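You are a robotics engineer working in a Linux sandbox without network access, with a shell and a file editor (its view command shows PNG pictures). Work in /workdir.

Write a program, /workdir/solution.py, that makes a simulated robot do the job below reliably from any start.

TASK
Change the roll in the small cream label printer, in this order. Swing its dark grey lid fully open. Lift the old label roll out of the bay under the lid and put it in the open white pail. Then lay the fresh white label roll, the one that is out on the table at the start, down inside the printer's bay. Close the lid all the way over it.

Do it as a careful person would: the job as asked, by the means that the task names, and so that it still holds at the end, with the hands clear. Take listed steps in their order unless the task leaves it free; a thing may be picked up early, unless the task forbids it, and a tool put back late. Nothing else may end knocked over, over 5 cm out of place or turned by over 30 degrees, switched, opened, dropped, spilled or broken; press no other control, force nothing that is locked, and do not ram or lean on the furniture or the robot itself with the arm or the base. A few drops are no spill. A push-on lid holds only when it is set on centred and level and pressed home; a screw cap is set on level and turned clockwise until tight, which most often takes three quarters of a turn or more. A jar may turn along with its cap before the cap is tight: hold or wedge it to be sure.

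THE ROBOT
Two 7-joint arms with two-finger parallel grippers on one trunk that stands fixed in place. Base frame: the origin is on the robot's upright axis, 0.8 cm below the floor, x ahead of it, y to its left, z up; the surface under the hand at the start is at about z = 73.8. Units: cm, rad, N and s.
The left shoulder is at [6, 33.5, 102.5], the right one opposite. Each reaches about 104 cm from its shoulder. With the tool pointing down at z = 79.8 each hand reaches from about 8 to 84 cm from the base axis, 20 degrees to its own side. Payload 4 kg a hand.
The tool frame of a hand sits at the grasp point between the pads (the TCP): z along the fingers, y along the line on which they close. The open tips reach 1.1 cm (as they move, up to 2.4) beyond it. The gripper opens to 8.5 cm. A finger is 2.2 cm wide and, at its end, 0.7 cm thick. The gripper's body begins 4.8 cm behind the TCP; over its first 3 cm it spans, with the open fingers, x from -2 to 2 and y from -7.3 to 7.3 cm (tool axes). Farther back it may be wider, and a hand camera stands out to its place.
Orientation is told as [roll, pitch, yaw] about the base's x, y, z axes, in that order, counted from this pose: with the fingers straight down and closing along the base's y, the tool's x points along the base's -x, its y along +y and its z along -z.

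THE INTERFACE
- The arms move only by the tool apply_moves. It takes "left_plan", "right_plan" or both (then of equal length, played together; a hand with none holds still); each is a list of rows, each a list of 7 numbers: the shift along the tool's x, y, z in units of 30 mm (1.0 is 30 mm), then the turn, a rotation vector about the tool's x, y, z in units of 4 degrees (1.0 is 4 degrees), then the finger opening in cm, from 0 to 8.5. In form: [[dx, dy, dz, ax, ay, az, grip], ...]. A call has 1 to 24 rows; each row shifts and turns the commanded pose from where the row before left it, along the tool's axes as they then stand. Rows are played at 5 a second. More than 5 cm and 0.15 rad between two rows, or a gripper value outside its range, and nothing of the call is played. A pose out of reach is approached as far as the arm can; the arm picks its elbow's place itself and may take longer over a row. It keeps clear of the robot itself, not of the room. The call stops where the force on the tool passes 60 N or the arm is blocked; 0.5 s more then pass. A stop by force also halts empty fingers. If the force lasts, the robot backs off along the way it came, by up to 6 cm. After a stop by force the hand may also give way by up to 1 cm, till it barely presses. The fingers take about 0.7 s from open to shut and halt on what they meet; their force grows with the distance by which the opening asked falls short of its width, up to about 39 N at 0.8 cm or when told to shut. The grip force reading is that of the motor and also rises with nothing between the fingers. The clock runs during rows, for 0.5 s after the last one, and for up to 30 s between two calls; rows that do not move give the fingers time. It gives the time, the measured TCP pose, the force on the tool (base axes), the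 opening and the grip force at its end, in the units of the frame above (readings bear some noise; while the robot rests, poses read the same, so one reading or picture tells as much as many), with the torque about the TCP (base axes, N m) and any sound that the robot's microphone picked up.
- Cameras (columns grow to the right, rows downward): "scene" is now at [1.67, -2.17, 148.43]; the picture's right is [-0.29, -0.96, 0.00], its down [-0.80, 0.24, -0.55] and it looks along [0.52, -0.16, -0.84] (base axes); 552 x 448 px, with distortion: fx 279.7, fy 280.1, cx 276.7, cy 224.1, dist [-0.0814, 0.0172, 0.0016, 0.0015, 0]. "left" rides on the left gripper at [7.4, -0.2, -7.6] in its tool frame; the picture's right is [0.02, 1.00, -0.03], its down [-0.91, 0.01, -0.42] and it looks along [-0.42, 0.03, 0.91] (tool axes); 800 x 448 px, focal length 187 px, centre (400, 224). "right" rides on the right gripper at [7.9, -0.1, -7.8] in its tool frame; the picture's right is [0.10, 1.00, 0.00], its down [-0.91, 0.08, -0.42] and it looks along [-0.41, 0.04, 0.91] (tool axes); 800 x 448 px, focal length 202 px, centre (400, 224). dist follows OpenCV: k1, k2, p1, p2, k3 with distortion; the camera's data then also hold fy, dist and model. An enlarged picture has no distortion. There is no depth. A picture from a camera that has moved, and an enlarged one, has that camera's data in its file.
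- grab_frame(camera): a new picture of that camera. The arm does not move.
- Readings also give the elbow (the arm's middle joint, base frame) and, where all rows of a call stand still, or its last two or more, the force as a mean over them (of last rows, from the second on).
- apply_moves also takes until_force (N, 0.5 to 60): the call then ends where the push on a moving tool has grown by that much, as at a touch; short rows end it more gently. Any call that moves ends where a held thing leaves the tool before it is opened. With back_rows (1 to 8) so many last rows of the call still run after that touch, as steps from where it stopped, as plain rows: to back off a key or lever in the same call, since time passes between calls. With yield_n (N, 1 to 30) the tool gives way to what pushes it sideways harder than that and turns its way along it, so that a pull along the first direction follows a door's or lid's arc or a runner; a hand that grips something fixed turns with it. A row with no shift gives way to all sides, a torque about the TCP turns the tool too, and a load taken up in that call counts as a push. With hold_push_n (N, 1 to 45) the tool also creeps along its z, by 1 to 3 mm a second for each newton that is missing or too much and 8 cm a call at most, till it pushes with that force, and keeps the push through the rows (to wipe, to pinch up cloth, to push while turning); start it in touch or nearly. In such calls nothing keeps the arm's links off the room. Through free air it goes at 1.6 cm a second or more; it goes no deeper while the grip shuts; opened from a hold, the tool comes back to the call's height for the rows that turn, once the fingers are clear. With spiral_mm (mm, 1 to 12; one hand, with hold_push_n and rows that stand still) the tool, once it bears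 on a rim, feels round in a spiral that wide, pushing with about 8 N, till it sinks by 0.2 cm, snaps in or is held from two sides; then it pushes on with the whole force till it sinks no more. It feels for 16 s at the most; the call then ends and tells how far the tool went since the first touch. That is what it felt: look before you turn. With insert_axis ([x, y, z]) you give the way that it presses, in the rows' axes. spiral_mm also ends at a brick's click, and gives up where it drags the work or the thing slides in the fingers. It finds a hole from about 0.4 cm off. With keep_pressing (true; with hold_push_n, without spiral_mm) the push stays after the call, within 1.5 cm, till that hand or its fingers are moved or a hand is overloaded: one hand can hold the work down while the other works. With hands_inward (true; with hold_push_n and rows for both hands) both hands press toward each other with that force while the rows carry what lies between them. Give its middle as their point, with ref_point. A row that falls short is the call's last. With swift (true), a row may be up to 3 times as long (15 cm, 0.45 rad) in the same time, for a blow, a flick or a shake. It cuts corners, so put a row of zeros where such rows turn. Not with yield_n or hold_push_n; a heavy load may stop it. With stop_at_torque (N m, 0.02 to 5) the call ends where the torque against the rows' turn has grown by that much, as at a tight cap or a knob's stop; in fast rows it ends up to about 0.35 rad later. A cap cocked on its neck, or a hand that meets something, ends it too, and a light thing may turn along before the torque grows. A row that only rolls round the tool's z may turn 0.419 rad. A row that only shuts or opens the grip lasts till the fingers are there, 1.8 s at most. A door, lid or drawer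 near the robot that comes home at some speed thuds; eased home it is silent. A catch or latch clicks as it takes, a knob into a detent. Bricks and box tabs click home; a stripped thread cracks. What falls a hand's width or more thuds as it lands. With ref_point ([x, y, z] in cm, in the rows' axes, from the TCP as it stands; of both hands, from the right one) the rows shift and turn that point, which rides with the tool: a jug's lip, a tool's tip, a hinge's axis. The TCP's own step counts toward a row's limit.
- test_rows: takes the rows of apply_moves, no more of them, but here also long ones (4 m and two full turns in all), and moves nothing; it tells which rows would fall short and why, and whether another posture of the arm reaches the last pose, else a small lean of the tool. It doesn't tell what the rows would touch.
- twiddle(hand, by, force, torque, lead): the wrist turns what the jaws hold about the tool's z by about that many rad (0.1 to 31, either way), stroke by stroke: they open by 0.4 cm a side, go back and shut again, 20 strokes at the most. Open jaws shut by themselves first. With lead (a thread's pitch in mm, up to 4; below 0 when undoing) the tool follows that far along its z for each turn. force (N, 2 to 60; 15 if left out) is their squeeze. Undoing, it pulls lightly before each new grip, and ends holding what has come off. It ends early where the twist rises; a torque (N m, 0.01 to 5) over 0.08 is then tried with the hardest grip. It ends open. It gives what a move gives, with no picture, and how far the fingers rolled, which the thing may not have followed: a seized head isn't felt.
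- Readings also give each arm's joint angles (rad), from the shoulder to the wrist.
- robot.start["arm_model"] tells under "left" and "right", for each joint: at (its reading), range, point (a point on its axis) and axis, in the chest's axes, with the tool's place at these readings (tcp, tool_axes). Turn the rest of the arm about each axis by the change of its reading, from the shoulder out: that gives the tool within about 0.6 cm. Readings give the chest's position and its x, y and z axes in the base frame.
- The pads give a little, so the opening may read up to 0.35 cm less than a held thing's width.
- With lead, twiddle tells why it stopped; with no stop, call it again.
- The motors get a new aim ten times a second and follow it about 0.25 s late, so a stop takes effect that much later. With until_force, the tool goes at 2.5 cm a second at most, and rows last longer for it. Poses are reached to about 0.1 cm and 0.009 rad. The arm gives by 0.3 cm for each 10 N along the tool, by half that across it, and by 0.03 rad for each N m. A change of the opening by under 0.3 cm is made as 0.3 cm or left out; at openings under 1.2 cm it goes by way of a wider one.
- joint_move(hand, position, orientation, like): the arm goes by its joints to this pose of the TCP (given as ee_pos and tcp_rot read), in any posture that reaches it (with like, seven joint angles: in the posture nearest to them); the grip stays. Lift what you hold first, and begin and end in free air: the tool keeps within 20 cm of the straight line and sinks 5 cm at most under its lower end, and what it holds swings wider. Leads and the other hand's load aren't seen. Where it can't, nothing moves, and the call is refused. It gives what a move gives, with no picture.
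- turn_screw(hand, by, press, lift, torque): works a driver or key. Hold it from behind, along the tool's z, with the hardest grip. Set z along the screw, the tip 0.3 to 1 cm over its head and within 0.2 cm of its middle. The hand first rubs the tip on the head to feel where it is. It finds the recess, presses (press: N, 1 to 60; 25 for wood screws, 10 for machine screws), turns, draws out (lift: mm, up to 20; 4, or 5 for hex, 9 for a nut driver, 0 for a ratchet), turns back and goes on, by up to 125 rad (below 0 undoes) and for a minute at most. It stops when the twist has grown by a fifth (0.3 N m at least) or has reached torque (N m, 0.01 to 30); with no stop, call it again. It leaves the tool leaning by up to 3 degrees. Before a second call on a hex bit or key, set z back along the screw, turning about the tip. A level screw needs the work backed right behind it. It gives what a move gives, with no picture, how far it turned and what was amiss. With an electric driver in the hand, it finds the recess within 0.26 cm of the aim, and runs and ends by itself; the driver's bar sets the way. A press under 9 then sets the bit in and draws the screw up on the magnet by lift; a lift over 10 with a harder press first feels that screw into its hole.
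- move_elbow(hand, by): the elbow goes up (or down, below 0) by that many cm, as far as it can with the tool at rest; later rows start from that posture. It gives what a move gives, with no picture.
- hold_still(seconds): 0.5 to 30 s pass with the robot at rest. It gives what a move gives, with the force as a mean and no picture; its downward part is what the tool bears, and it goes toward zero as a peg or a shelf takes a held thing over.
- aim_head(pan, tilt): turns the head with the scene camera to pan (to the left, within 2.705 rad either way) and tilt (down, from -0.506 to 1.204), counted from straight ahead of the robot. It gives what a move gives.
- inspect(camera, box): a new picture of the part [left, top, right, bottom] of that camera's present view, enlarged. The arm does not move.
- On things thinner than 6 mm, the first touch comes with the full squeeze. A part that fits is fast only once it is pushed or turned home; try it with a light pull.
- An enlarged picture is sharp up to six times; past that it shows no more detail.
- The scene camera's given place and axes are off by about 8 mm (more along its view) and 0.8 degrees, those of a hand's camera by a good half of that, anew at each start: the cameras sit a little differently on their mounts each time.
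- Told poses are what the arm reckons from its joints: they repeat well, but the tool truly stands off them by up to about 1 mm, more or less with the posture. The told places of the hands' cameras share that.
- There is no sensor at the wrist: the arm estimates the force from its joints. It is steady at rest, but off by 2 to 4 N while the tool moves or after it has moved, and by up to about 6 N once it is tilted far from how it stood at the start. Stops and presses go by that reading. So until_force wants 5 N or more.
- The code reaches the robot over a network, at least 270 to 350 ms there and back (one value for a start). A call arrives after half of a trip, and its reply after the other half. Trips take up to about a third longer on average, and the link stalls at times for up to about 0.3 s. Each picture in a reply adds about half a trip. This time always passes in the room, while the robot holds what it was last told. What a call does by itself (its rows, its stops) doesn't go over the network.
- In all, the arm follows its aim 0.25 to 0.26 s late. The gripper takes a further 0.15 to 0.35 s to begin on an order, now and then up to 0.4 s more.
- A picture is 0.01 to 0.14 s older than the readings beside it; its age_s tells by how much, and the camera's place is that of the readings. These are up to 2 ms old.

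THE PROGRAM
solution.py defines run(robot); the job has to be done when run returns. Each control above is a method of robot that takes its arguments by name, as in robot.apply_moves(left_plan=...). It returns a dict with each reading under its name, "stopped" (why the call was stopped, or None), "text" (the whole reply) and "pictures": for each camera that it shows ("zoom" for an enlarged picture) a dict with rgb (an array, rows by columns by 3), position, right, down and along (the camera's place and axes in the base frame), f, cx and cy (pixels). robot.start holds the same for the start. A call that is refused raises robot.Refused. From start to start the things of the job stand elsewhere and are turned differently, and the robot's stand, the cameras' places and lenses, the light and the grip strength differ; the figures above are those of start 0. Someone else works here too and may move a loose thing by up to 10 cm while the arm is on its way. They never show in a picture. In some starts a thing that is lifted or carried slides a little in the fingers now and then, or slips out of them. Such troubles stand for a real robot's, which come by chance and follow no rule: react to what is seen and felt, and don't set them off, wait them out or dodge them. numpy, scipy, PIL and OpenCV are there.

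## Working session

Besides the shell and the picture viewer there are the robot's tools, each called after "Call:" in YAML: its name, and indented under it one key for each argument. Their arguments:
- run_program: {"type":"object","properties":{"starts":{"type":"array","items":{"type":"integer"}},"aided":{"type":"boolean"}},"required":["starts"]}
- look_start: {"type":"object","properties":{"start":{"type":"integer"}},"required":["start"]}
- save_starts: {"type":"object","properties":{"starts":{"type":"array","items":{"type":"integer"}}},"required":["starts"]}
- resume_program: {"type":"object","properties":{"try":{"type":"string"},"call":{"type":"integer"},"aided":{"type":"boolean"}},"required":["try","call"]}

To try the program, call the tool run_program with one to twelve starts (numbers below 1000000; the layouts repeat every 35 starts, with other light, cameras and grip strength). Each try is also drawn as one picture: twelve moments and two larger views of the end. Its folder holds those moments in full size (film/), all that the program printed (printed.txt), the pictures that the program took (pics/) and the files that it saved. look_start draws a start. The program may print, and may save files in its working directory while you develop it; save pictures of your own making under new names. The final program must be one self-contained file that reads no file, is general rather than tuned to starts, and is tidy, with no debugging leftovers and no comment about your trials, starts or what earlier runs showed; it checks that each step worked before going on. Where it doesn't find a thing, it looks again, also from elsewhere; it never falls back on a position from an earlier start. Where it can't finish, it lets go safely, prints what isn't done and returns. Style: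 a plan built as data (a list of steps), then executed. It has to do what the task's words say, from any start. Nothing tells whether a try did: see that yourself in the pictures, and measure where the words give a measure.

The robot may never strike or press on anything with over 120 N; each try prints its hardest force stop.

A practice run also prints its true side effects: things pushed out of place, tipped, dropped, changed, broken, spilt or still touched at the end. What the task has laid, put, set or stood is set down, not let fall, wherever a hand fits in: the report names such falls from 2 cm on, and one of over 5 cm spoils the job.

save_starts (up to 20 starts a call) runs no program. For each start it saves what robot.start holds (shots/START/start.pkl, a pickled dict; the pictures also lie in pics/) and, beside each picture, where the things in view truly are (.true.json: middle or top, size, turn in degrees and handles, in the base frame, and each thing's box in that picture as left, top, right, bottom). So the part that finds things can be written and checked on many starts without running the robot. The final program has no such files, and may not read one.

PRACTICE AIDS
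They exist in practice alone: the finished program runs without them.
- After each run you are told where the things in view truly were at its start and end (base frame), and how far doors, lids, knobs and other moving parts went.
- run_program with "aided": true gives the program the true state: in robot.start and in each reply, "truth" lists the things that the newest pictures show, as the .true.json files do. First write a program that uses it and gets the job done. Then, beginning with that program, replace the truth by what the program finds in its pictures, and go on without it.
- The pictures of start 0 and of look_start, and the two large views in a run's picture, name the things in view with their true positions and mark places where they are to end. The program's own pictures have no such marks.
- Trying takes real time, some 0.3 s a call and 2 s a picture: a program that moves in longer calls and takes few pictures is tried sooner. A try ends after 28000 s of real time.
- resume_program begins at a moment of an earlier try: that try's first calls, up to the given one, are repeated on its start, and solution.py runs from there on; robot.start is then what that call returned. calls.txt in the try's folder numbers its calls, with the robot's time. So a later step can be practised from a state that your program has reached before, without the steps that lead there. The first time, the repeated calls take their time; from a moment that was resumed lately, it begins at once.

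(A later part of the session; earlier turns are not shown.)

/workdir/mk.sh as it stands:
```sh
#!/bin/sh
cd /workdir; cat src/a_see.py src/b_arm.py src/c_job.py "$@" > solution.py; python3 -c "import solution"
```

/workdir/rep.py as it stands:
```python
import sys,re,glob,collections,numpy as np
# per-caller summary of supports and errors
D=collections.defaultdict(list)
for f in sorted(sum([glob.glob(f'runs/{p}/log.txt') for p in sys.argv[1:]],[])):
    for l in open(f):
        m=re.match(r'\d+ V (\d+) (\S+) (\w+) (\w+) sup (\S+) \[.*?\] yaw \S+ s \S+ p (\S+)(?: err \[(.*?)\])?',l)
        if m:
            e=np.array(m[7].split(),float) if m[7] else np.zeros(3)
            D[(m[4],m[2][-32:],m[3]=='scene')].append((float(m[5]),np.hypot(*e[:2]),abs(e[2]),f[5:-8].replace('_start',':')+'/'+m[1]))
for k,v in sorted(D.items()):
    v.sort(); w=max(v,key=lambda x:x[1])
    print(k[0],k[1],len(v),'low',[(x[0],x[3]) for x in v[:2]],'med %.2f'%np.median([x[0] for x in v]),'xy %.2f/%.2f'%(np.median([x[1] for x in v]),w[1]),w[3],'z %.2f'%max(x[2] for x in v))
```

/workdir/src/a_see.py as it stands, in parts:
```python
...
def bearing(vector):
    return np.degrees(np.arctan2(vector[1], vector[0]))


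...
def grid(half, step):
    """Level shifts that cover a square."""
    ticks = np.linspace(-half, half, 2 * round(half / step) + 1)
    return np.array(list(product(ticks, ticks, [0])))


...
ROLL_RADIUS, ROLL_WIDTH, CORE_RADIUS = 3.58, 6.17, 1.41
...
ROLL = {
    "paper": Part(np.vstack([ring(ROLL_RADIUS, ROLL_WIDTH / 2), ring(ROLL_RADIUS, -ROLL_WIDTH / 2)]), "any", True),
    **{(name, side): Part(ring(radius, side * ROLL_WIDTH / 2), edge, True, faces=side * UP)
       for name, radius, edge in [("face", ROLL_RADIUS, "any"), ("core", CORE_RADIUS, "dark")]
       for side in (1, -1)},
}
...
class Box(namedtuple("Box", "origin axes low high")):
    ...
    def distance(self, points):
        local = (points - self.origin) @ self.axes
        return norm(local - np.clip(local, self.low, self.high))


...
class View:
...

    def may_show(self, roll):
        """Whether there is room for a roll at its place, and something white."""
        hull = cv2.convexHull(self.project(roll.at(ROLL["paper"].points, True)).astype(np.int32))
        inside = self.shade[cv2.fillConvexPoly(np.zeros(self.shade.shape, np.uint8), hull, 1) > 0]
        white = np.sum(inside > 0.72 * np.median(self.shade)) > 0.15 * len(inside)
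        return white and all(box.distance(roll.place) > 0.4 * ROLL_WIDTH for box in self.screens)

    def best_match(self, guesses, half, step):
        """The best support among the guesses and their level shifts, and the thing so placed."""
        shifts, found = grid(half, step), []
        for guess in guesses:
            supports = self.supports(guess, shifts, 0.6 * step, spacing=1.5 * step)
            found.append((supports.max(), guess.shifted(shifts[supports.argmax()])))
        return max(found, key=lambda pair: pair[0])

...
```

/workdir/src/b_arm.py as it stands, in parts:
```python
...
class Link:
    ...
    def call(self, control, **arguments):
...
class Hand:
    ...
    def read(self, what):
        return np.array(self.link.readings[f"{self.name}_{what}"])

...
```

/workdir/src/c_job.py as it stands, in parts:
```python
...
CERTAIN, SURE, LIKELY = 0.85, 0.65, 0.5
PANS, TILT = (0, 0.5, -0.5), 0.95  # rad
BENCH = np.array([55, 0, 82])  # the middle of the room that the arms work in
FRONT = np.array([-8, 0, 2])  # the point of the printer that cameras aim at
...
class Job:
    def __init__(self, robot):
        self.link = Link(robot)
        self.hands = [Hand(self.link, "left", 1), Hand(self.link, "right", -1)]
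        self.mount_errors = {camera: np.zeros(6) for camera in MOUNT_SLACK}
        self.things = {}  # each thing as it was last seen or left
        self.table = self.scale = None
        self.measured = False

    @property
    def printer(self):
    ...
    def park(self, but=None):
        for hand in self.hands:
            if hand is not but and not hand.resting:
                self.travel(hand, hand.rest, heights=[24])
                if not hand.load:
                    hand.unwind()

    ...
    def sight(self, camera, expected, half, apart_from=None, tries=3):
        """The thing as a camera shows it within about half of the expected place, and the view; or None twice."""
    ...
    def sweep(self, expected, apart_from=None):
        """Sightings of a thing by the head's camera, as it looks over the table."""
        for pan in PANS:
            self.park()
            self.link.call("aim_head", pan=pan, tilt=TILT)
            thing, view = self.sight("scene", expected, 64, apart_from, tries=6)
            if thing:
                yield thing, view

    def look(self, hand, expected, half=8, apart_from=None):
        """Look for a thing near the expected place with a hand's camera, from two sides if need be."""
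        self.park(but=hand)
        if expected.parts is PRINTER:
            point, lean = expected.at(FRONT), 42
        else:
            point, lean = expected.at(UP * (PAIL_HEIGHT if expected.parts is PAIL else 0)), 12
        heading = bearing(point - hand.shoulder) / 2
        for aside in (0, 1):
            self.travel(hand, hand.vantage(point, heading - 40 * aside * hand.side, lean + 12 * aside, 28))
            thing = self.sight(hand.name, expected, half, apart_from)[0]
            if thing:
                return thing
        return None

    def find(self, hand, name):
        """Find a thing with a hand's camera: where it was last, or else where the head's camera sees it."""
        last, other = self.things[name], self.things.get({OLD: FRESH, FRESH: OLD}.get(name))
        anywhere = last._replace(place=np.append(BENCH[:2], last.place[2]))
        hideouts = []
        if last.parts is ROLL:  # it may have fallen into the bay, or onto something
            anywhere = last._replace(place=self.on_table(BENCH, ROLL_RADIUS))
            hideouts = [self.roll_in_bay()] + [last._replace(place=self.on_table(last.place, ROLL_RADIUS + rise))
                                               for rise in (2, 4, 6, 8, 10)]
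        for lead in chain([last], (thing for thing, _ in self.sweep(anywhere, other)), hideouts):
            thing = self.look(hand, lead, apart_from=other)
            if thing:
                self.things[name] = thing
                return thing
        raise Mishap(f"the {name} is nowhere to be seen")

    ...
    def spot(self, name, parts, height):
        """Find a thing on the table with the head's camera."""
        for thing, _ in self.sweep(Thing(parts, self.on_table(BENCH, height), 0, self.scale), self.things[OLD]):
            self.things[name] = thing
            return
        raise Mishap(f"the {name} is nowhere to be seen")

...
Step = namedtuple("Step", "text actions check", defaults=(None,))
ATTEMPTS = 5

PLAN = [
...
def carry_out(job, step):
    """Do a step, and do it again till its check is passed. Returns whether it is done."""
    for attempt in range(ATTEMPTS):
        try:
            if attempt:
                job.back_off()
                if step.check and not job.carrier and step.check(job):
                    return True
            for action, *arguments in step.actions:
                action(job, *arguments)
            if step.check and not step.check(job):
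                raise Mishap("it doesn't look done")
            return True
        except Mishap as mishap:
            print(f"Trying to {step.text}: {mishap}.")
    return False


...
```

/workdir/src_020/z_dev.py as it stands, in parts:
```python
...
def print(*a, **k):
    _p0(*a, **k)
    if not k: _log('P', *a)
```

```bash
cd /workdir && rm -rf src_032 && cp -r src src_032 && python3 - <<'EOF'
def sub(p,old,new):
    s=open(p).read(); assert s.count(old)==1,(s.count(old),old); open(p,'w').write(s.replace(old,new))
a,c='src/a_see.py','src/c_job.py'
sub(a,'''    def may_show(self, roll):
''','''    def has_room(self, places):
        return np.all([box.distance(places) > 0.4 * ROLL_WIDTH for box in self.screens], axis=0)

    def may_show(self, roll):
''')
sub(a,'''        white = np.sum(inside > 0.72 * np.median(self.shade)) > 0.15 * len(inside)
        return white and all(box.distance(roll.place) > 0.4 * ROLL_WIDTH for box in self.screens)
''','''        return self.has_room(roll.place) and np.sum(inside > 0.72 * np.median(self.shade)) > 0.15 * len(inside)
''')
sub(a,'''        """The best support among the guesses and their level shifts, and the thing so placed."""
        shifts, found = grid(half, step), []
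        for guess in guesses:
            supports = self.supports(guess, shifts, 0.6 * step, spacing=1.5 * step)
''','''        """The best support among guesses at one place and their level shifts, and the thing so placed."""
        shifts, found = grid(half, step), []
        room = self.has_room(guesses[0].place + shifts) if guesses[0].parts is ROLL else True
        for guess in guesses:
            supports = room * self.supports(guess, shifts, 0.6 * step, spacing=1.5 * step)
''')
sub(c,'''PANS, TILT = (0, 0.5, -0.5), 0.95  # rad
''','''SURVEY = [("scene", 0), ("scene", 0.5), ("scene", -0.5), ("left", 0), ("right", 0)]  # camera, the head's pan in rad
TILT = 0.95  # rad
''')
sub(c,'''        """Sightings of a thing by the head's camera, as it looks over the table."""
        for pan in PANS:
            self.park()
            self.link.call("aim_head", pan=pan, tilt=TILT)
            thing, view = self.sight("scene", expected, 64, apart_from, tries=6)
''','''        """Sightings of a thing from afar, as the head and then the resting hands look over the table."""
        for camera, pan in SURVEY:
            self.park()
            self.link.call("aim_head", pan=pan, tilt=TILT)
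            thing, view = self.sight(camera, expected, 64, apart_from, tries=6)
''')
sub(c,'''        heading = bearing(point - hand.shoulder) / 2
        for aside''','''        heading = bearing(point - hand.shoulder) / 2 + self.slant
        for aside''')
sub(c,'''where it was last, or else where the head's camera sees it."""''','''where it was last, or else where it is seen from afar."""''')
sub(c,'''        """Find a thing on the table with the head's camera."""''','''        """Find a thing on the table from afar."""''')
sub(c,'''        self.measured = False
''','''        self.measured = False
        self.slant = 0  # how far to one side the hands look from
''')
sub(c,'''ATTEMPTS = 5
''','''SLANTS = (0, 12, -12, 24, -24)  # each attempt at a step looks from another side
''')
sub(c,'''    for attempt in range(ATTEMPTS):
        try:
''','''    for attempt, slant in enumerate(SLANTS):
        job.slant = slant
        try:
''')
EOF
cat > src/z_alt.py <<'EOF'

# ---- dev only: use the fallback paths from the start
_r0 = run
def run(robot):
    global SLANTS, SURVEY
    k = int(abs(robot.start['left_ee_pos'][0]*100) + abs(robot.start['pictures']['left']['f']*10)) % 4
    SLANTS = SLANTS[1+k:] + SLANTS[:1+k]
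    SURVEY = SURVEY[3:] + SURVEY[:3]
    print('slants', SLANTS)
    _r0(robot)
EOF
./mk.sh src/z_dev.py src/z_alt.py
```

```text
(no output)
```

Call:
run_program:
  starts: [200,227,269,291,1,5,13,15]
  aided: true

```text
start 200: the program ran to its end; ended at 405 s after 198 calls; force stops 0; side effects: none; picture: runs/033_start200/film.png
truly, at the start (base frame, cm): printer lid middle [74.0, -0.6, 95.4], turned to 20.7 degrees (shut 0.0, open 105.0); label roll middle [72.3, -0.5, 87.7], turned -5.0 degrees; small pail middle [28.2, -47.8, 89.7], turned 135.0 degrees; label roll middle [50.5, 32.2, 85.7], turned 62.0 degrees; print key middle [63.1, -2.7, 91.4], slid to -0.0 (shut 0.0, open 0.3); printer switch middle [63.7, 3.3, 91.4], turned to -12.0 degrees (shut -12.0, open 12.0); label printer middle [67.3, 0.0, 86.7], turned -95.0 degrees
truly, at the end (base frame, cm): printer lid middle [73.1, -0.6, 93.3], turned to -0.0 degrees (shut 0.0, open 105.0); label roll middle [28.2, -47.8, 86.7], turned -16.0 degrees; small pail middle [28.2, -47.8, 89.7], turned 135.0 degrees; label roll middle [73.4, -0.7, 87.8], turned -4.0 degrees; printer roll bay top [73.1, -0.6, 83.9], turned -94.0 degrees; sealer arm middle [83.5, -47.4, 103.1], turned to -22.0 degrees (shut -22.0, open 0.0); bag sealer middle [66.7, -45.2, 88.1], turned -95.0 degrees
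truly, parts that move: printer lid turns from 0 (shut) to 105 (open) degrees: 20.7 at the start, -0 to 105 on the way, -0 at the end; print key slides from 0 (shut) to 3 (open) mm: -0 at the start, -0 to -0 on the way, -0 at the end; printer switch turns from -12 (shut) to 12 (open) degrees: -12 at the start, -12 to -12 on the way, -12 at the end; sealer arm turns from -22 (shut) to 0 (open) degrees: -22 at the start, -22 to -22 on the way, -22 at the end
slants (-24, 0, 12, -12, 24)
The roll is changed.

start 227: the program ran to its end; ended at 381 s after 186 calls; force stops 0; side effects: none; picture: runs/033_start227/film.png
truly, at the start (base frame, cm): printer lid middle [71.4, 1.0, 83.6], turned to 16.2 degrees (shut 0.0, open 105.0); label roll middle [70.2, 1.1, 77.1], turned -1.0 degrees; small pail middle [31.2, -20.2, 78.9], turned -106.0 degrees; label roll middle [62.2, 13.1, 75.4], turned -166.0 degrees; printer switch middle [62.4, 3.9, 80.4], turned to -12.0 degrees (shut -12.0, open 12.0); print key middle [62.2, -1.4, 80.4], slid to -0.0 (shut 0.0, open 0.3)
truly, at the end (base frame, cm): printer lid middle [71.0, 1.3, 82.1], turned to -0.0 degrees (shut 0.0, open 105.0); label roll middle [31.9, -20.0, 76.2], turned -166.0 degrees; small pail middle [31.2, -20.2, 78.9], turned -106.0 degrees; printer roll bay top [71.0, 1.3, 73.8], turned -90.0 degrees; sealer arm middle [82.6, -39.8, 90.7], turned to -22.0 degrees (shut -22.0, open 0.0)
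truly, parts that move: printer lid turns from 0 (shut) to 105 (open) degrees: 16.2 at the start, -0 to 105 on the way, -0 at the end; printer switch turns from -12 (shut) to 12 (open) degrees: -12 at the start, -12 to -12 on the way, -12 at the end; print key slides from 0 (shut) to 3 (open) mm: -0 at the start, -0 to -0 on the way, -0 at the end; sealer arm turns from -22 (shut) to 0 (open) degrees: -22 at the start, -22 to -22 on the way, -22 at the end
slants (-12, 24, -24, 0, 12)
The roll is changed.

start 269: the program ran to its end; ended at 385 s after 190 calls; force stops 0; side effects: none; picture: runs/033_start269/film.png
truly, at the start (base frame, cm): printer lid middle [73.3, 1.1, 81.9], turned to 6.7 degrees (shut 0.0, open 105.0); label roll middle [72.5, 1.1, 76.3], turned -4.0 degrees; small pail middle [36.3, -15.8, 78.1], turned -135.0 degrees; label roll middle [40.4, 18.8, 74.5], turned -132.0 degrees; print key middle [64.4, -1.0, 79.6], slid to -0.0 (shut 0.0, open 0.3); printer switch middle [64.8, 4.3, 79.6], turned to -12.0 degrees (shut -12.0, open 12.0)
truly, at the end (base frame, cm): printer lid middle [73.4, 1.4, 81.3], turned to -0.0 degrees (shut 0.0, open 105.0); label roll middle [37.0, -15.5, 75.4], turned -165.0 degrees; small pail middle [36.3, -15.8, 78.1], turned -135.0 degrees; printer roll bay top [73.4, 1.4, 72.9], turned -92.0 degrees; sealer arm middle [83.2, -40.4, 90.0], turned to -22.0 degrees (shut -22.0, open 0.0)
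truly, parts that move: printer lid turns from 0 (shut) to 105 (open) degrees: 6.7 at the start, -0 to 105 on the way, -0 at the end; print key slides from 0 (shut) to 3 (open) mm: -0 at the start, -0 to -0 on the way, -0 at the end; printer switch turns from -12 (shut) to 12 (open) degrees: -12 at the start, -12 to -12 on the way, -12 at the end; sealer arm turns from -22 (shut) to 0 (open) degrees: -22 at the start, -22 to -22 on the way, -22 at the end
slants (-24, 0, 12, -12, 24)
The roll is changed.

start 291: the program ran to its end; ended at 415 s after 201 calls; force stops 0; side effects: none; picture: runs/033_start291/film.png
truly, at the start (base frame, cm): printer lid middle [77.9, 11.9, 92.1], turned to -0.0 degrees (shut 0.0, open 105.0); small pail middle [33.5, -34.8, 88.5], turned -65.0 degrees; label roll middle [43.5, 37.9, 84.6], turned -176.0 degrees; printer switch middle [68.5, 14.9, 90.2], turned to -12.0 degrees (shut -12.0, open 12.0); print key middle [68.4, 8.9, 90.2], slid to -0.0 (shut 0.0, open 0.3); label printer middle [72.3, 11.9, 85.6], turned -90.0 degrees
truly, at the end (base frame, cm): printer lid middle [78.5, 11.9, 92.1], turned to -0.0 degrees (shut 0.0, open 105.0); label roll middle [33.3, -34.7, 85.5], turned 178.0 degrees; small pail middle [33.5, -34.8, 88.5], turned -65.0 degrees; printer roll bay top [78.5, 11.9, 82.7], turned -91.0 degrees
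truly, parts that move: printer lid turns from 0 (shut) to 105 (open) degrees: -0 at the start, -0 to 105 on the way, -0 at the end; printer switch turns from -12 (shut) to 12 (open) degrees: -12 at the start, -12 to -12 on the way, -12 at the end; print key slides from 0 (shut) to 3 (open) mm: -0 at the start, -0 to -0 on the way, -0 at the end; sealer arm turns from -22 (shut) to 0 (open) degrees: -22 at the start, -22 to -22 on the way, -22 at the end
slants (12, -12, 24, -24, 0)
The roll is changed.

start 1: the program ran to its end; ended at 401 s after 198 calls; force stops 0; side effects: none; picture: runs/033_start1/film.png
truly, at the start (base frame, cm): printer lid middle [80.8, -6.4, 92.7], turned to 7.9 degrees (shut 0.0, open 105.0); label roll middle [79.9, -6.3, 86.3], turned -7.0 degrees; small pail middle [35.4, -34.6, 88.3], turned -108.0 degrees; label roll middle [60.9, 18.3, 84.4], turned 145.0 degrees; printer switch middle [71.5, -2.3, 90.0], turned to -12.0 degrees (shut -12.0, open 12.0)
truly, at the end (base frame, cm): printer lid middle [80.6, -6.4, 91.8], turned to -0.0 degrees (shut 0.0, open 105.0); label roll middle [35.5, -34.6, 85.3], turned 179.0 degrees; small pail middle [35.4, -34.6, 88.3], turned -108.0 degrees; label roll middle [79.9, -6.5, 86.4], turned 172.0 degrees; printer roll bay top [80.6, -6.4, 82.6], turned -98.0 degrees; sealer arm middle [89.4, -53.0, 101.5], turned to -22.0 degrees (shut -22.0, open 0.0)
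truly, parts that move: printer lid turns from 0 (shut) to 105 (open) degrees: 7.9 at the start, -0 to 105 on the way, -0 at the end; printer switch turns from -12 (shut) to 12 (open) degrees: -12 at the start, -12 to -12 on the way, -12 at the end; sealer arm turns from -22 (shut) to 0 (open) degrees: -22 at the start, -22 to -22 on the way, -22 at the end; print key slides from 0 (shut) to 3 (open) mm: -0 at the start, -0 to -0 on the way, -0 at the end
slants (24, -24, 0, 12, -12)
The roll is changed.

start 5: the program ran to its end; ended at 392 s after 184 calls; force stops 0; side effects: none; picture: runs/033_start5/film.png
truly, at the start (base frame, cm): printer lid middle [72.4, 17.0, 80.3], turned to 11.5 degrees (shut 0.0, open 105.0); label roll middle [71.4, 16.9, 74.5], turned 6.0 degrees; small pail middle [40.5, -0.2, 76.2], turned -17.0 degrees; label roll middle [46.9, 40.2, 72.8], turned 123.0 degrees
truly, at the end (base frame, cm): printer lid middle [71.7, 17.1, 79.3], turned to -0.0 degrees (shut 0.0, open 105.0); label roll middle [40.1, -0.1, 73.6], turned -161.0 degrees; small pail middle [40.5, -0.1, 76.2], turned -17.0 degrees; printer roll bay top [71.7, 17.1, 71.2], turned -84.0 degrees
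truly, parts that move: printer lid turns from 0 (shut) to 105 (open) degrees: 11.5 at the start, -0 to 105 on the way, -0 at the end; printer switch turns from -12 (shut) to 12 (open) degrees: -12 at the start, -12 to -12 on the way, -12 at the end; print key slides from 0 (shut) to 3 (open) mm: -0 at the start, -0 to -0 on the way, -0 at the end; sealer arm turns from -22 (shut) to 0 (open) degrees: -22 at the start, -22 to -22 on the way, -22 at the end
slants (-24, 0, 12, -12, 24)
The roll is changed.

start 13: the program ran to its end; ended at 423 s after 192 calls; force stops 0; side effects: none; picture: runs/033_start13/film.png
truly, at the start (base frame, cm): printer lid middle [75.7, 0.1, 92.4], turned to 16.4 degrees (shut 0.0, open 105.0); label roll middle [74.4, 0.2, 85.3], turned -2.0 degrees; small pail middle [34.2, -29.6, 87.2], turned -146.0 degrees; label roll middle [42.1, 18.7, 83.4], turned -164.0 degrees; print key middle [65.5, -2.5, 88.9], slid to -0.0 (shut 0.0, open 0.3); printer switch middle [65.8, 3.4, 88.9], turned to -12.0 degrees (shut -12.0, open 12.0)
truly, at the end (base frame, cm): printer lid middle [75.3, 0.1, 90.8], turned to -0.0 degrees (shut 0.0, open 105.0); label roll middle [34.9, -29.6, 84.3], turned -176.0 degrees; small pail middle [34.3, -29.6, 87.2], turned -146.0 degrees; label roll middle [74.6, 0.1, 85.4], turned 178.0 degrees; printer roll bay top [75.3, 0.1, 81.6], turned -92.0 degrees; sealer arm middle [87.7, -45.1, 100.3], turned to -22.0 degrees (shut -22.0, open 0.0)
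truly, parts that move: printer lid turns from 0 (shut) to 105 (open) degrees: 16.4 at the start, -0 to 105 on the way, -0 at the end; print key slides from 0 (shut) to 3 (open) mm: -0 at the start, -0 to -0 on the way, -0 at the end; printer switch turns from -12 (shut) to 12 (open) degrees: -12 at the start, -12 to -12 on the way, -12 at the end; sealer arm turns from -22 (shut) to 0 (open) degrees: -22 at the start, -22 to -22 on the way, -22 at the end
slants (12, -12, 24, -24, 0)
The roll is changed.

start 15: the program ran to its end; ended at 407 s after 196 calls; force stops 0; side effects: none; picture: runs/033_start15/film.png
truly, at the start (base frame, cm): printer lid middle [78.6, 4.2, 79.4], turned to -0.0 degrees (shut 0.0, open 105.0); small pail middle [40.3, -25.3, 76.3], turned 103.0 degrees; label roll middle [46.4, 21.0, 72.9], turned 46.0 degrees
truly, at the end (base frame, cm): printer lid middle [78.9, 4.3, 79.4], turned to -0.0 degrees (shut 0.0, open 105.0); label roll middle [40.3, -25.2, 73.7], turned -173.0 degrees; small pail middle [40.3, -25.3, 76.3], turned 103.0 degrees; printer roll bay top [78.9, 4.3, 71.3], turned -92.0 degrees
truly, parts that move: printer lid turns from 0 (shut) to 105 (open) degrees: -0 at the start, -0 to 105 on the way, -0 at the end; printer switch turns from -12 (shut) to 12 (open) degrees: -12 at the start, -12 to -12 on the way, -12 at the end; print key slides from 0 (shut) to 3 (open) mm: -0 at the start, -0 to -0 on the way, -0 at the end; sealer arm turns from -22 (shut) to 0 (open) degrees: -22 at the start, -22 to -22 on the way, -22 at the end
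slants (-24, 0, 12, -12, 24)
The roll is changed.
```

```bash
cd /workdir && for d in runs/033_*; do echo $d $(grep ' V ' $d/log.txt | grep 'sweep/sight' | awk '$8>0.65{printf "%s:%s:%s ", $5,$6,$8}'); done; python3 rep.py '033*' | grep -E 'confirmed|look' | grep -v regauge | cut -c1-170; ./mk.sh; tail -8 solution.py; grep -n -i -E 'truth|open\(|pickle|dev only|imwrite' solution.py; awk 'length>120' solution.py; md5sum solution.py
```

```text
runs/033_start1 right:printer:0.91 right:pail:0.90 left:roll:0.92
runs/033_start13 left:printer:0.94 left:pail:0.87 left:roll:0.91
runs/033_start15 left:printer:0.84 left:pail:0.87 left:roll:0.93
runs/033_start200 right:printer:0.94 right:pail:0.89 left:roll:0.96
runs/033_start227 left:printer:0.72 left:pail:0.94 left:roll:0.96
runs/033_start269 left:printer:0.78 left:pail:0.90 left:roll:0.84
runs/033_start291 left:printer:0.95 left:pail:0.91 left:roll:0.74 left:roll:0.95
runs/033_start5 left:printer:0.73 left:pail:0.87 left:roll:0.93
pail find/look/sight 16 low [(0.91, '033:1/43'), (0.92, '033:1/31')] med 0.95 xy 0.10/0.32 033:291/44 z 0.15
pail set_in_pail/approach/confirmed 16 low [(0.87, '033:269/34'), (0.87, '033:269/35')] med 0.93 xy 0.16/0.38 033:291/36 z 0.15
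printer find/look/sight 74 low [(0.8, '033:291/30'), (0.8, '033:291/50')] med 0.86 xy 0.09/0.20 033:200/30 z 0.13
printer lay_in_bay/approach/confirmed 16 low [(0.87, '033:269/52'), (0.87, '033:269/53')] med 0.93 xy 0.05/0.15 033:13/47 z 0.13
printer ress_lid_home/approach/confirmed 16 low [(0.96, '033:227/64'), (0.96, '033:227/65')] med 0.97 xy 0.04/0.13 033:13/63 z 0.13
printer swing/approach/confirmed 64 low [(0.73, '033:13/57'), (0.73, '033:13/58')] med 0.89 xy 0.07/0.41 033:291/64 z 0.13
printer unlatch_lid/approach/confirmed 4 low [(0.87, '033:291/22'), (0.87, '033:291/23')] med 0.88 xy 0.12/0.15 033:15/18 z 0.13
roll find/look/sight 32 low [(0.89, '033:1/50'), (0.91, '033:1/48')] med 0.93 xy 0.07/0.35 033:5/28 z 0.69
roll fresh_roll_is_in_bay/look/sight 8 low [(0.9, '033:227/57'), (0.91, '033:200/62')] med 0.94 xy 0.08/0.15 033:291/63 z 0.28
roll old_roll_is_in_pail/look/sight 8 low [(0.84, '033:5/40'), (0.85, '033:200/44')] med 0.88 xy 0.07/0.15 033:291/45 z 0.18
roll take/approach/confirmed 32 low [(0.84, '033:5/47'), (0.84, '033:5/48')] med 0.90 xy 0.08/0.14 033:13/45 z 0.26
roll take_by_side/approach/confirmed 16 low [(0.6, '033:291/47'), (0.6, '033:291/48')] med 0.87 xy 0.09/0.14 033:269/45 z 0.33
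def run(robot):
    job = Job(robot)
    for number, step in enumerate(PLAN):
        if not carry_out(job, step):
            carry_out(job, GIVE_UP)
            print("Not done:", "; ".join(left.text for left in PLAN[number:]))
            return
    print("The roll is changed.")
886:    def lid_is_open(self):
9298fcbd66ee9ad1b17193cbfbb40cc1  solution.py
```

Call:
run_program:
  starts: [200]

```text
start 200: the program ran to its end; ended at 413 s after 198 calls; force stops 0; side effects: none; picture: runs/034_start200/film.png
truly, at the start (base frame, cm): printer lid middle [74.0, -0.6, 95.4], turned to 20.7 degrees (shut 0.0, open 105.0); label roll middle [72.3, -0.5, 87.7], turned -5.0 degrees; small pail middle [28.2, -47.8, 89.7], turned 135.0 degrees; label roll middle [50.5, 32.2, 85.7], turned 62.0 degrees; print key middle [63.1, -2.7, 91.4], slid to -0.0 (shut 0.0, open 0.3); printer switch middle [63.7, 3.3, 91.4], turned to -12.0 degrees (shut -12.0, open 12.0); label printer middle [67.3, 0.0, 86.7], turned -95.0 degrees
truly, at the end (base frame, cm): printer lid middle [73.2, -0.6, 93.3], turned to -0.0 degrees (shut 0.0, open 105.0); label roll middle [28.8, -47.9, 86.7], turned 164.0 degrees; small pail middle [28.2, -47.8, 89.7], turned 135.0 degrees; label roll middle [72.8, -0.5, 87.8], turned -4.0 degrees; printer roll bay top [73.2, -0.6, 83.9], turned -93.0 degrees; sealer arm middle [83.5, -47.4, 103.1], turned to -22.0 degrees (shut -22.0, open 0.0); bag sealer middle [66.7, -45.2, 88.1], turned -95.0 degrees
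truly, parts that move: printer lid turns from 0 (shut) to 105 (open) degrees: 20.7 at the start, -0 to 105 on the way, -0 at the end; print key slides from 0 (shut) to 3 (open) mm: -0 at the start, -0 to -0 on the way, -0 at the end; printer switch turns from -12 (shut) to 12 (open) degrees: -12 at the start, -12 to -12 on the way, -12 at the end; sealer arm turns from -22 (shut) to 0 (open) degrees: -22 at the start, -22 to -22 on the way, -22 at the end
The roll is changed.
```

Call:
run_program:
  starts: [420000,420002,420003,420004,420006,420007,420010,420012,420014,420018,420020,420022]

```text
start 420000: the program ran to its end; ended at 389 s after 196 calls; force stops 0; side effects: none; picture: runs/035_start420000/film.png
truly, at the start (base frame, cm): printer lid middle [75.7, -0.6, 85.2], turned to 18.2 degrees (shut 0.0, open 105.0); label roll middle [74.3, -0.5, 78.5], turned -5.0 degrees; small pail middle [35.6, -14.6, 80.3], turned -61.0 degrees; label roll middle [58.3, 17.0, 76.8], turned -130.0 degrees; print key middle [66.1, -2.4, 81.8], slid to -0.0 (shut 0.0, open 0.3); printer switch middle [66.6, 2.9, 81.8], turned to -12.0 degrees (shut -12.0, open 12.0)
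truly, at the end (base frame, cm): printer lid middle [75.1, -0.4, 83.5], turned to -0.0 degrees (shut 0.0, open 105.0); label roll middle [36.0, -14.3, 77.6], turned -164.0 degrees; small pail middle [35.6, -14.6, 80.3], turned -61.0 degrees; label roll middle [74.5, -0.3, 78.6], turned 176.0 degrees; printer roll bay top [75.1, -0.4, 75.1], turned -93.0 degrees; sealer arm middle [84.0, -42.6, 92.3], turned to -22.0 degrees (shut -22.0, open 0.0)
truly, parts that move: printer lid turns from 0 (shut) to 105 (open) degrees: 18.2 at the start, -0 to 105 on the way, -0 at the end; print key slides from 0 (shut) to 3 (open) mm: -0 at the start, -0 to -0 on the way, -0 at the end; printer switch turns from -12 (shut) to 12 (open) degrees: -12 at the start, -12 to -12 on the way, -12 at the end; sealer arm turns from -22 (shut) to 0 (open) degrees: -22 at the start, -22 to -22 on the way, -22 at the end
The roll is changed.

start 420002: the program ran to its end; ended at 365 s after 189 calls; force stops 0; side effects: none; picture: runs/035_start420002/film.png
truly, at the start (base frame, cm): printer lid middle [72.0, 9.6, 84.1], turned to 10.1 degrees (shut 0.0, open 105.0); label roll middle [71.1, 9.6, 78.1], turned 2.0 degrees; small pail middle [33.0, -13.0, 79.9], turned -65.0 degrees; label roll middle [58.0, 35.9, 76.3], turned 142.0 degrees; printer switch middle [63.0, 12.0, 81.4], turned to -12.0 degrees (shut -12.0, open 12.0); print key middle [63.1, 6.6, 81.4], slid to -0.0 (shut 0.0, open 0.3); label printer middle [66.5, 9.4, 77.2], turned -88.0 degrees
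truly, at the end (base frame, cm): printer lid middle [71.8, 9.7, 83.1], turned to -0.0 degrees (shut 0.0, open 105.0); label roll middle [33.7, -12.7, 77.2], turned -161.0 degrees; small pail middle [33.0, -13.0, 79.9], turned -65.0 degrees; printer roll bay top [71.8, 9.7, 74.6], turned -87.0 degrees
truly, parts that move: printer lid turns from 0 (shut) to 105 (open) degrees: 10.1 at the start, -0 to 105 on the way, -0 at the end; printer switch turns from -12 (shut) to 12 (open) degrees: -12 at the start, -12 to -12 on the way, -12 at the end; print key slides from 0 (shut) to 3 (open) mm: -0 at the start, -0 to -0 on the way, -0 at the end; sealer arm turns from -22 (shut) to 0 (open) degrees: -22 at the start, -22 to -22 on the way, -22 at the end
The roll is changed.

start 420003: the program ran to its end; ended at 411 s after 199 calls; force stops 0; side effects: none; picture: runs/035_start420003/film.png
truly, at the start (base frame, cm): printer lid middle [78.8, 2.6, 88.1], turned to -0.0 degrees (shut 0.0, open 105.0); small pail middle [32.1, -36.2, 84.7], turned -24.0 degrees; label roll middle [37.3, 25.5, 80.9], turned 103.0 degrees; print key middle [69.4, 0.7, 86.3], slid to -0.0 (shut 0.0, open 0.3); printer switch middle [70.1, 6.4, 86.3], turned to -12.0 degrees (shut -12.0, open 12.0)
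truly, at the end (base frame, cm): printer lid middle [79.4, 2.5, 88.1], turned to -0.0 degrees (shut 0.0, open 105.0); label roll middle [32.1, -36.1, 81.8], turned 177.0 degrees; small pail middle [32.1, -36.2, 84.7], turned -24.0 degrees; printer roll bay top [79.4, 2.5, 79.1], turned -97.0 degrees; sealer arm middle [87.9, -42.5, 97.5], turned to -22.0 degrees (shut -22.0, open 0.0)
truly, parts that move: printer lid turns from 0 (shut) to 105 (open) degrees: -0 at the start, -0 to 105 on the way, -0 at the end; print key slides from 0 (shut) to 3 (open) mm: -0 at the start, -0 to -0 on the way, -0 at the end; printer switch turns from -12 (shut) to 12 (open) degrees: -12 at the start, -12 to -12 on the way, -12 at the end; sealer arm turns from -22 (shut) to 0 (open) degrees: -22 at the start, -22 to -22 on the way, -22 at the end
The roll is changed.

start 420004: the program ran to its end; ended at 436 s after 206 calls; force stops 0; side effects: none; picture: runs/035_start420004/film.png
truly, at the start (base frame, cm): printer lid middle [72.8, -1.7, 88.9], turned to -0.0 degrees (shut 0.0, open 105.0); small pail middle [31.8, -29.1, 85.4], turned -27.0 degrees; label roll middle [28.6, 16.1, 81.5], turned 85.0 degrees
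truly, at the end (base frame, cm): printer lid middle [73.2, -1.7, 88.9], turned to -0.0 degrees (shut 0.0, open 105.0); label roll middle [32.4, -29.0, 82.4], turned -175.0 degrees; small pail middle [31.8, -29.1, 85.4], turned -27.0 degrees; label roll middle [72.9, -1.7, 83.5], turned 173.0 degrees; printer roll bay top [73.2, -1.7, 79.7], turned -97.0 degrees; sealer arm middle [81.8, -47.5, 98.4], turned to -22.0 degrees (shut -22.0, open 0.0); bag sealer middle [65.6, -44.9, 83.8], turned -96.0 degrees
truly, parts that move: printer lid turns from 0 (shut) to 105 (open) degrees: -0 at the start, -0 to 105 on the way, -0 at the end; sealer arm turns from -22 (shut) to 0 (open) degrees: -22 at the start, -22 to -22 on the way, -22 at the end; printer switch turns from -12 (shut) to 12 (open) degrees: -12 at the start, -12 to -12 on the way, -12 at the end; print key slides from 0 (shut) to 3 (open) mm: -0 at the start, -0 to -0 on the way, -0 at the end
The roll is changed.

start 420006: the program ran to its end; ended at 378 s after 198 calls; force stops 0; side effects: none; picture: runs/035_start420006/film.png
truly, at the start (base frame, cm): printer lid middle [80.9, 6.3, 82.6], turned to 20.2 degrees (shut 0.0, open 105.0); label roll middle [79.5, 6.3, 76.0], turned -2.0 degrees; small pail middle [46.7, -14.7, 77.7], turned 130.0 degrees; label roll middle [64.5, 26.7, 74.2], turned -67.0 degrees
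truly, at the end (base frame, cm): printer lid middle [80.4, 6.5, 80.8], turned to -0.0 degrees (shut 0.0, open 105.0); label roll middle [47.0, -14.6, 75.1], turned -168.0 degrees; small pail middle [46.7, -14.7, 77.7], turned 130.0 degrees; printer roll bay top [80.4, 6.5, 72.7], turned -91.0 degrees
truly, parts that move: printer lid turns from 0 (shut) to 105 (open) degrees: 20.2 at the start, -0 to 105 on the way, -0 at the end; printer switch turns from -12 (shut) to 12 (open) degrees: -12 at the start, -12 to -12 on the way, -12 at the end; print key slides from 0 (shut) to 3 (open) mm: -0 at the start, -0 to -0 on the way, -0 at the end; sealer arm turns from -22 (shut) to 0 (open) degrees: -22 at the start, -22 to -22 on the way, -22 at the end
The roll is changed.

start 420007: the program ran to its end; ended at 388 s after 200 calls; force stops 0; side effects: none; picture: runs/035_start420007/film.png
truly, at the start (base frame, cm): printer lid middle [74.8, 16.8, 80.6], turned to -0.0 degrees (shut 0.0, open 105.0); small pail middle [44.2, -18.0, 77.5], turned 39.0 degrees; label roll middle [60.4, 37.1, 74.0], turned 147.0 degrees; printer switch middle [66.3, 18.5, 79.0], turned to -12.0 degrees (shut -12.0, open 12.0); print key middle [66.8, 13.3, 79.0], slid to -0.0 (shut 0.0, open 0.3); label printer middle [69.9, 16.3, 74.9], turned -84.0 degrees
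truly, at the end (base frame, cm): printer lid middle [75.4, 17.1, 80.6], turned to -0.0 degrees (shut 0.0, open 105.0); label roll middle [44.6, -17.8, 74.9], turned -169.0 degrees; small pail middle [44.2, -18.0, 77.5], turned 39.0 degrees; printer roll bay top [75.4, 17.1, 72.4], turned -83.0 degrees
truly, parts that move: printer lid turns from 0 (shut) to 105 (open) degrees: -0 at the start, -0 to 105 on the way, -0 at the end; printer switch turns from -12 (shut) to 12 (open) degrees: -12 at the start, -12 to -12 on the way, -12 at the end; print key slides from 0 (shut) to 3 (open) mm: -0 at the start, -0 to -0 on the way, -0 at the end; sealer arm turns from -22 (shut) to 0 (open) degrees: -22 at the start, -22 to -22 on the way, -22 at the end
The roll is changed.

start 420010: the program ran to its end; ended at 440 s after 206 calls; force stops 0; side effects: none; picture: runs/035_start420010/film.png
truly, at the start (base frame, cm): printer lid middle [77.8, -1.8, 92.3], turned to -0.0 degrees (shut 0.0, open 105.0); small pail middle [37.7, -50.0, 88.7], turned -8.0 degrees; label roll middle [45.1, 20.1, 84.7], turned -39.0 degrees; printer switch middle [68.7, 2.2, 90.4], turned to -12.0 degrees (shut -12.0, open 12.0); print key middle [68.0, -3.8, 90.4], slid to -0.0 (shut 0.0, open 0.3); label printer middle [72.2, -1.2, 85.7], turned -96.0 degrees
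truly, at the end (base frame, cm): printer lid middle [78.0, -1.9, 92.3], turned to -0.0 degrees (shut 0.0, open 105.0); label roll middle [38.1, -50.1, 85.7], turned 167.0 degrees; small pail middle [37.7, -50.0, 88.7], turned -8.0 degrees; label roll middle [77.9, -1.7, 86.8], turned -6.0 degrees; printer roll bay top [78.0, -1.9, 82.9], turned -95.0 degrees; sealer arm middle [87.2, -48.8, 102.0], turned to -22.0 degrees (shut -22.0, open 0.0)
truly, parts that move: printer lid turns from 0 (shut) to 105 (open) degrees: -0 at the start, -0 to 105 on the way, -0 at the end; printer switch turns from -12 (shut) to 12 (open) degrees: -12 at the start, -12 to -12 on the way, -12 at the end; print key slides from 0 (shut) to 3 (open) mm: -0 at the start, -0 to -0 on the way, -0 at the end; sealer arm turns from -22 (shut) to 0 (open) degrees: -22 at the start, -22 to -22 on the way, -22 at the end
The roll is changed.

start 420012: the program ran to its end; ended at 377 s after 191 calls; force stops 0; side effects: none; picture: runs/035_start420012/film.png
truly, at the start (base frame, cm): printer lid middle [79.4, 4.1, 80.1], turned to 9.7 degrees (shut 0.0, open 105.0); label roll middle [78.5, 4.1, 74.4], turned -1.0 degrees; small pail middle [40.9, -39.4, 76.1], turned -31.0 degrees; label roll middle [42.8, 30.4, 72.7], turned 20.0 degrees; print key middle [70.7, 1.7, 77.6], slid to -0.0 (shut 0.0, open 0.3); printer switch middle [70.8, 6.9, 77.6], turned to -12.0 degrees (shut -12.0, open 12.0)
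truly, at the end (base frame, cm): printer lid middle [79.1, 4.1, 79.2], turned to -0.0 degrees (shut 0.0, open 105.0); label roll middle [40.8, -39.3, 73.5], turned 175.0 degrees; small pail middle [40.9, -39.5, 76.1], turned -31.0 degrees; printer roll bay top [79.1, 4.1, 71.1], turned -92.0 degrees
truly, parts that move: printer lid turns from 0 (shut) to 105 (open) degrees: 9.7 at the start, -0 to 105 on the way, -0 at the end; print key slides from 0 (shut) to 3 (open) mm: -0 at the start, -0 to -0 on the way, -0 at the end; printer switch turns from -12 (shut) to 12 (open) degrees: -12 at the start, -12 to -12 on the way, -12 at the end; sealer arm turns from -22 (shut) to 0 (open) degrees: -22 at the start, -22 to -22 on the way, -22 at the end
The roll is changed.

start 420014: the program ran to its end; ended at 394 s after 198 calls; force stops 0; side effects: none; picture: runs/035_start420014/film.png
truly, at the start (base frame, cm): printer lid middle [71.4, 9.1, 92.1], turned to -0.0 degrees (shut 0.0, open 105.0); small pail middle [33.6, -7.5, 88.6], turned 170.0 degrees; label roll middle [54.4, 22.2, 84.6], turned 78.0 degrees; print key middle [62.1, 5.7, 90.3], slid to -0.0 (shut 0.0, open 0.3); printer switch middle [61.9, 11.6, 90.2], turned to -12.0 degrees (shut -12.0, open 12.0); label printer middle [65.8, 8.8, 85.6], turned -87.0 degrees
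truly, at the end (base frame, cm): printer lid middle [71.6, 9.1, 92.1], turned to -0.0 degrees (shut 0.0, open 105.0); label roll middle [33.9, -7.4, 85.5], turned -158.0 degrees; small pail middle [33.6, -7.5, 88.6], turned 170.0 degrees; printer roll bay top [71.6, 9.1, 82.8], turned -86.0 degrees; sealer arm middle [87.7, -35.5, 101.8], turned to -22.0 degrees (shut -22.0, open 0.0)
truly, parts that move: printer lid turns from 0 (shut) to 105 (open) degrees: -0 at the start, -0 to 105 on the way, -0 at the end; print key slides from 0 (shut) to 3 (open) mm: -0 at the start, -0 to -0 on the way, -0 at the end; printer switch turns from -12 (shut) to 12 (open) degrees: -12 at the start, -12 to -12 on the way, -12 at the end; sealer arm turns from -22 (shut) to 0 (open) degrees: -22 at the start, -22 to -22 on the way, -22 at the end
The roll is changed.

start 420018: the program ran to its end; ended at 394 s after 197 calls; force stops 0; side effects: none; picture: runs/035_start420018/film.png
truly, at the start (base frame, cm): printer lid middle [71.6, 2.1, 89.5], turned to -0.0 degrees (shut 0.0, open 105.0); small pail middle [32.0, -46.8, 86.1], turned -42.0 degrees; label roll middle [43.2, 12.4, 82.2], turned 144.0 degrees; printer switch middle [62.6, 5.4, 87.7], turned to -12.0 degrees (shut -12.0, open 12.0); print key middle [62.3, -0.4, 87.7], slid to -0.0 (shut 0.0, open 0.3)
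truly, at the end (base frame, cm): printer lid middle [72.1, 2.2, 89.5], turned to -0.0 degrees (shut 0.0, open 105.0); label roll middle [32.0, -46.8, 83.2], turned 167.0 degrees; small pail middle [32.0, -46.8, 86.1], turned -42.0 degrees; printer roll bay top [72.1, 2.2, 80.5], turned -93.0 degrees; sealer arm middle [83.5, -42.5, 98.9], turned to -22.0 degrees (shut -22.0, open 0.0)
truly, parts that move: printer lid turns from 0 (shut) to 105 (open) degrees: -0 at the start, -0 to 105 on the way, -0 at the end; printer switch turns from -12 (shut) to 12 (open) degrees: -12 at the start, -12 to -12 on the way, -12 at the end; print key slides from 0 (shut) to 3 (open) mm: -0 at the start, -0 to -0 on the way, -0 at the end; sealer arm turns from -22 (shut) to 0 (open) degrees: -22 at the start, -22 to -22 on the way, -22 at the end
The roll is changed.

start 420020: the program ran to its end; ended at 386 s after 193 calls; force stops 0; side effects: none; picture: runs/035_start420020/film.png
truly, at the start (base frame, cm): printer lid middle [74.2, -0.2, 90.4], turned to 10.8 degrees (shut 0.0, open 105.0); label roll middle [73.2, -0.1, 83.9], turned -2.0 degrees; small pail middle [30.4, -24.2, 85.8], turned -178.0 degrees; label roll middle [31.0, 12.0, 82.0], turned -90.0 degrees; printer switch middle [64.8, 3.1, 87.5], turned to -12.0 degrees (shut -12.0, open 12.0); print key middle [64.5, -2.6, 87.5], slid to -0.0 (shut 0.0, open 0.3); label printer middle [68.3, 0.1, 83.0], turned -92.0 degrees
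truly, at the end (base frame, cm): printer lid middle [74.0, -0.3, 89.3], turned to -0.0 degrees (shut 0.0, open 105.0); label roll middle [30.6, -23.9, 83.0], turned -169.0 degrees; small pail middle [30.4, -24.2, 85.8], turned -178.0 degrees; label roll middle [73.3, -0.2, 84.0], turned -1.0 degrees; printer roll bay top [74.0, -0.3, 80.3], turned -91.0 degrees; sealer arm middle [85.8, -44.5, 98.6], turned to -22.0 degrees (shut -22.0, open 0.0)
truly, parts that move: printer lid turns from 0 (shut) to 105 (open) degrees: 10.8 at the start, -0 to 105 on the way, -0 at the end; printer switch turns from -12 (shut) to 12 (open) degrees: -12 at the start, -12 to -12 on the way, -12 at the end; print key slides from 0 (shut) to 3 (open) mm: -0 at the start, -0 to -0 on the way, -0 at the end; sealer arm turns from -22 (shut) to 0 (open) degrees: -22 at the start, -22 to -22 on the way, -22 at the end
The roll is changed.

start 420022: the program ran to its end; ended at 443 s after 206 calls; force stops 0; side effects: none; picture: runs/035_start420022/film.png
truly, at the start (base frame, cm): printer lid middle [75.5, -3.8, 91.1], turned to -0.0 degrees (shut 0.0, open 105.0); small pail middle [33.6, -22.5, 87.6], turned 49.0 degrees; label roll middle [55.9, 22.2, 83.7], turned -1.0 degrees; print key middle [66.0, -5.7, 89.3], slid to -0.0 (shut 0.0, open 0.3); printer switch middle [66.7, 0.2, 89.3], turned to -12.0 degrees (shut -12.0, open 12.0); label printer middle [70.1, -3.2, 84.7], turned -96.0 degrees
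truly, at the end (base frame, cm): printer lid middle [75.7, -3.8, 91.1], turned to -0.0 degrees (shut 0.0, open 105.0); label roll middle [34.1, -22.2, 84.7], turned -169.0 degrees; small pail middle [33.6, -22.4, 87.6], turned 49.0 degrees; label roll middle [75.5, -3.9, 85.7], turned -5.0 degrees; printer roll bay top [75.7, -3.8, 81.9], turned -96.0 degrees; sealer arm middle [84.6, -49.7, 100.6], turned to -22.0 degrees (shut -22.0, open 0.0); bag sealer middle [68.3, -47.2, 86.0], turned -96.0 degrees
truly, parts that move: printer lid turns from 0 (shut) to 105 (open) degrees: -0 at the start, -0 to 105 on the way, -0 at the end; print key slides from 0 (shut) to 3 (open) mm: -0 at the start, -0 to -0 on the way, -0 at the end; printer switch turns from -12 (shut) to 12 (open) degrees: -12 at the start, -12 to -12 on the way, -12 at the end; sealer arm turns from -22 (shut) to 0 (open) degrees: -22 at the start, -22 to -22 on the way, -22 at the end
The roll is changed.
```

```bash
cd /workdir && ls runs/035_start420002/pics | grep png | tail -14; ls runs/035_start420002 runs/035_start420002/film; grep -E 'grab_frame|inspect' runs/035_start420002/calls.txt | tail -18 | cut -c1-120
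```

```text
172_left.png
181_left.png
182_zoom.png
184_left.png
185_zoom.png
188_left.png
197_left.png
198_zoom.png
202_left.png
210_left.png
211_zoom.png
215_left.png
222_left.png
223_zoom.png
runs/035_start420002:
calls.txt
film
film.png
pics
printed.txt
solution.py

runs/035_start420002/film:
00_0s.png
01_21s.png
02_38s.png
03_65s.png
04_81s.png
05_103s.png
06_126s.png
07_160s.png
08_207s.png
09_260s.png
10_305s.png
11_365s.png
127 251.5 s grab_frame
128 252.3 s inspect
131 256.4 s grab_frame
139 272.4 s grab_frame
141 273.9 s grab_frame
148 289.6 s grab_frame
149 290.7 s inspect
151 294.0 s grab_frame
152 294.5 s inspect
155 298.6 s grab_frame
163 317.3 s grab_frame
164 318.3 s inspect
167 322.4 s grab_frame
175 338.7 s grab_frame
176 339.7 s inspect
179 345.2 s grab_frame
186 357.5 s grab_frame
187 358.4 s inspect
```

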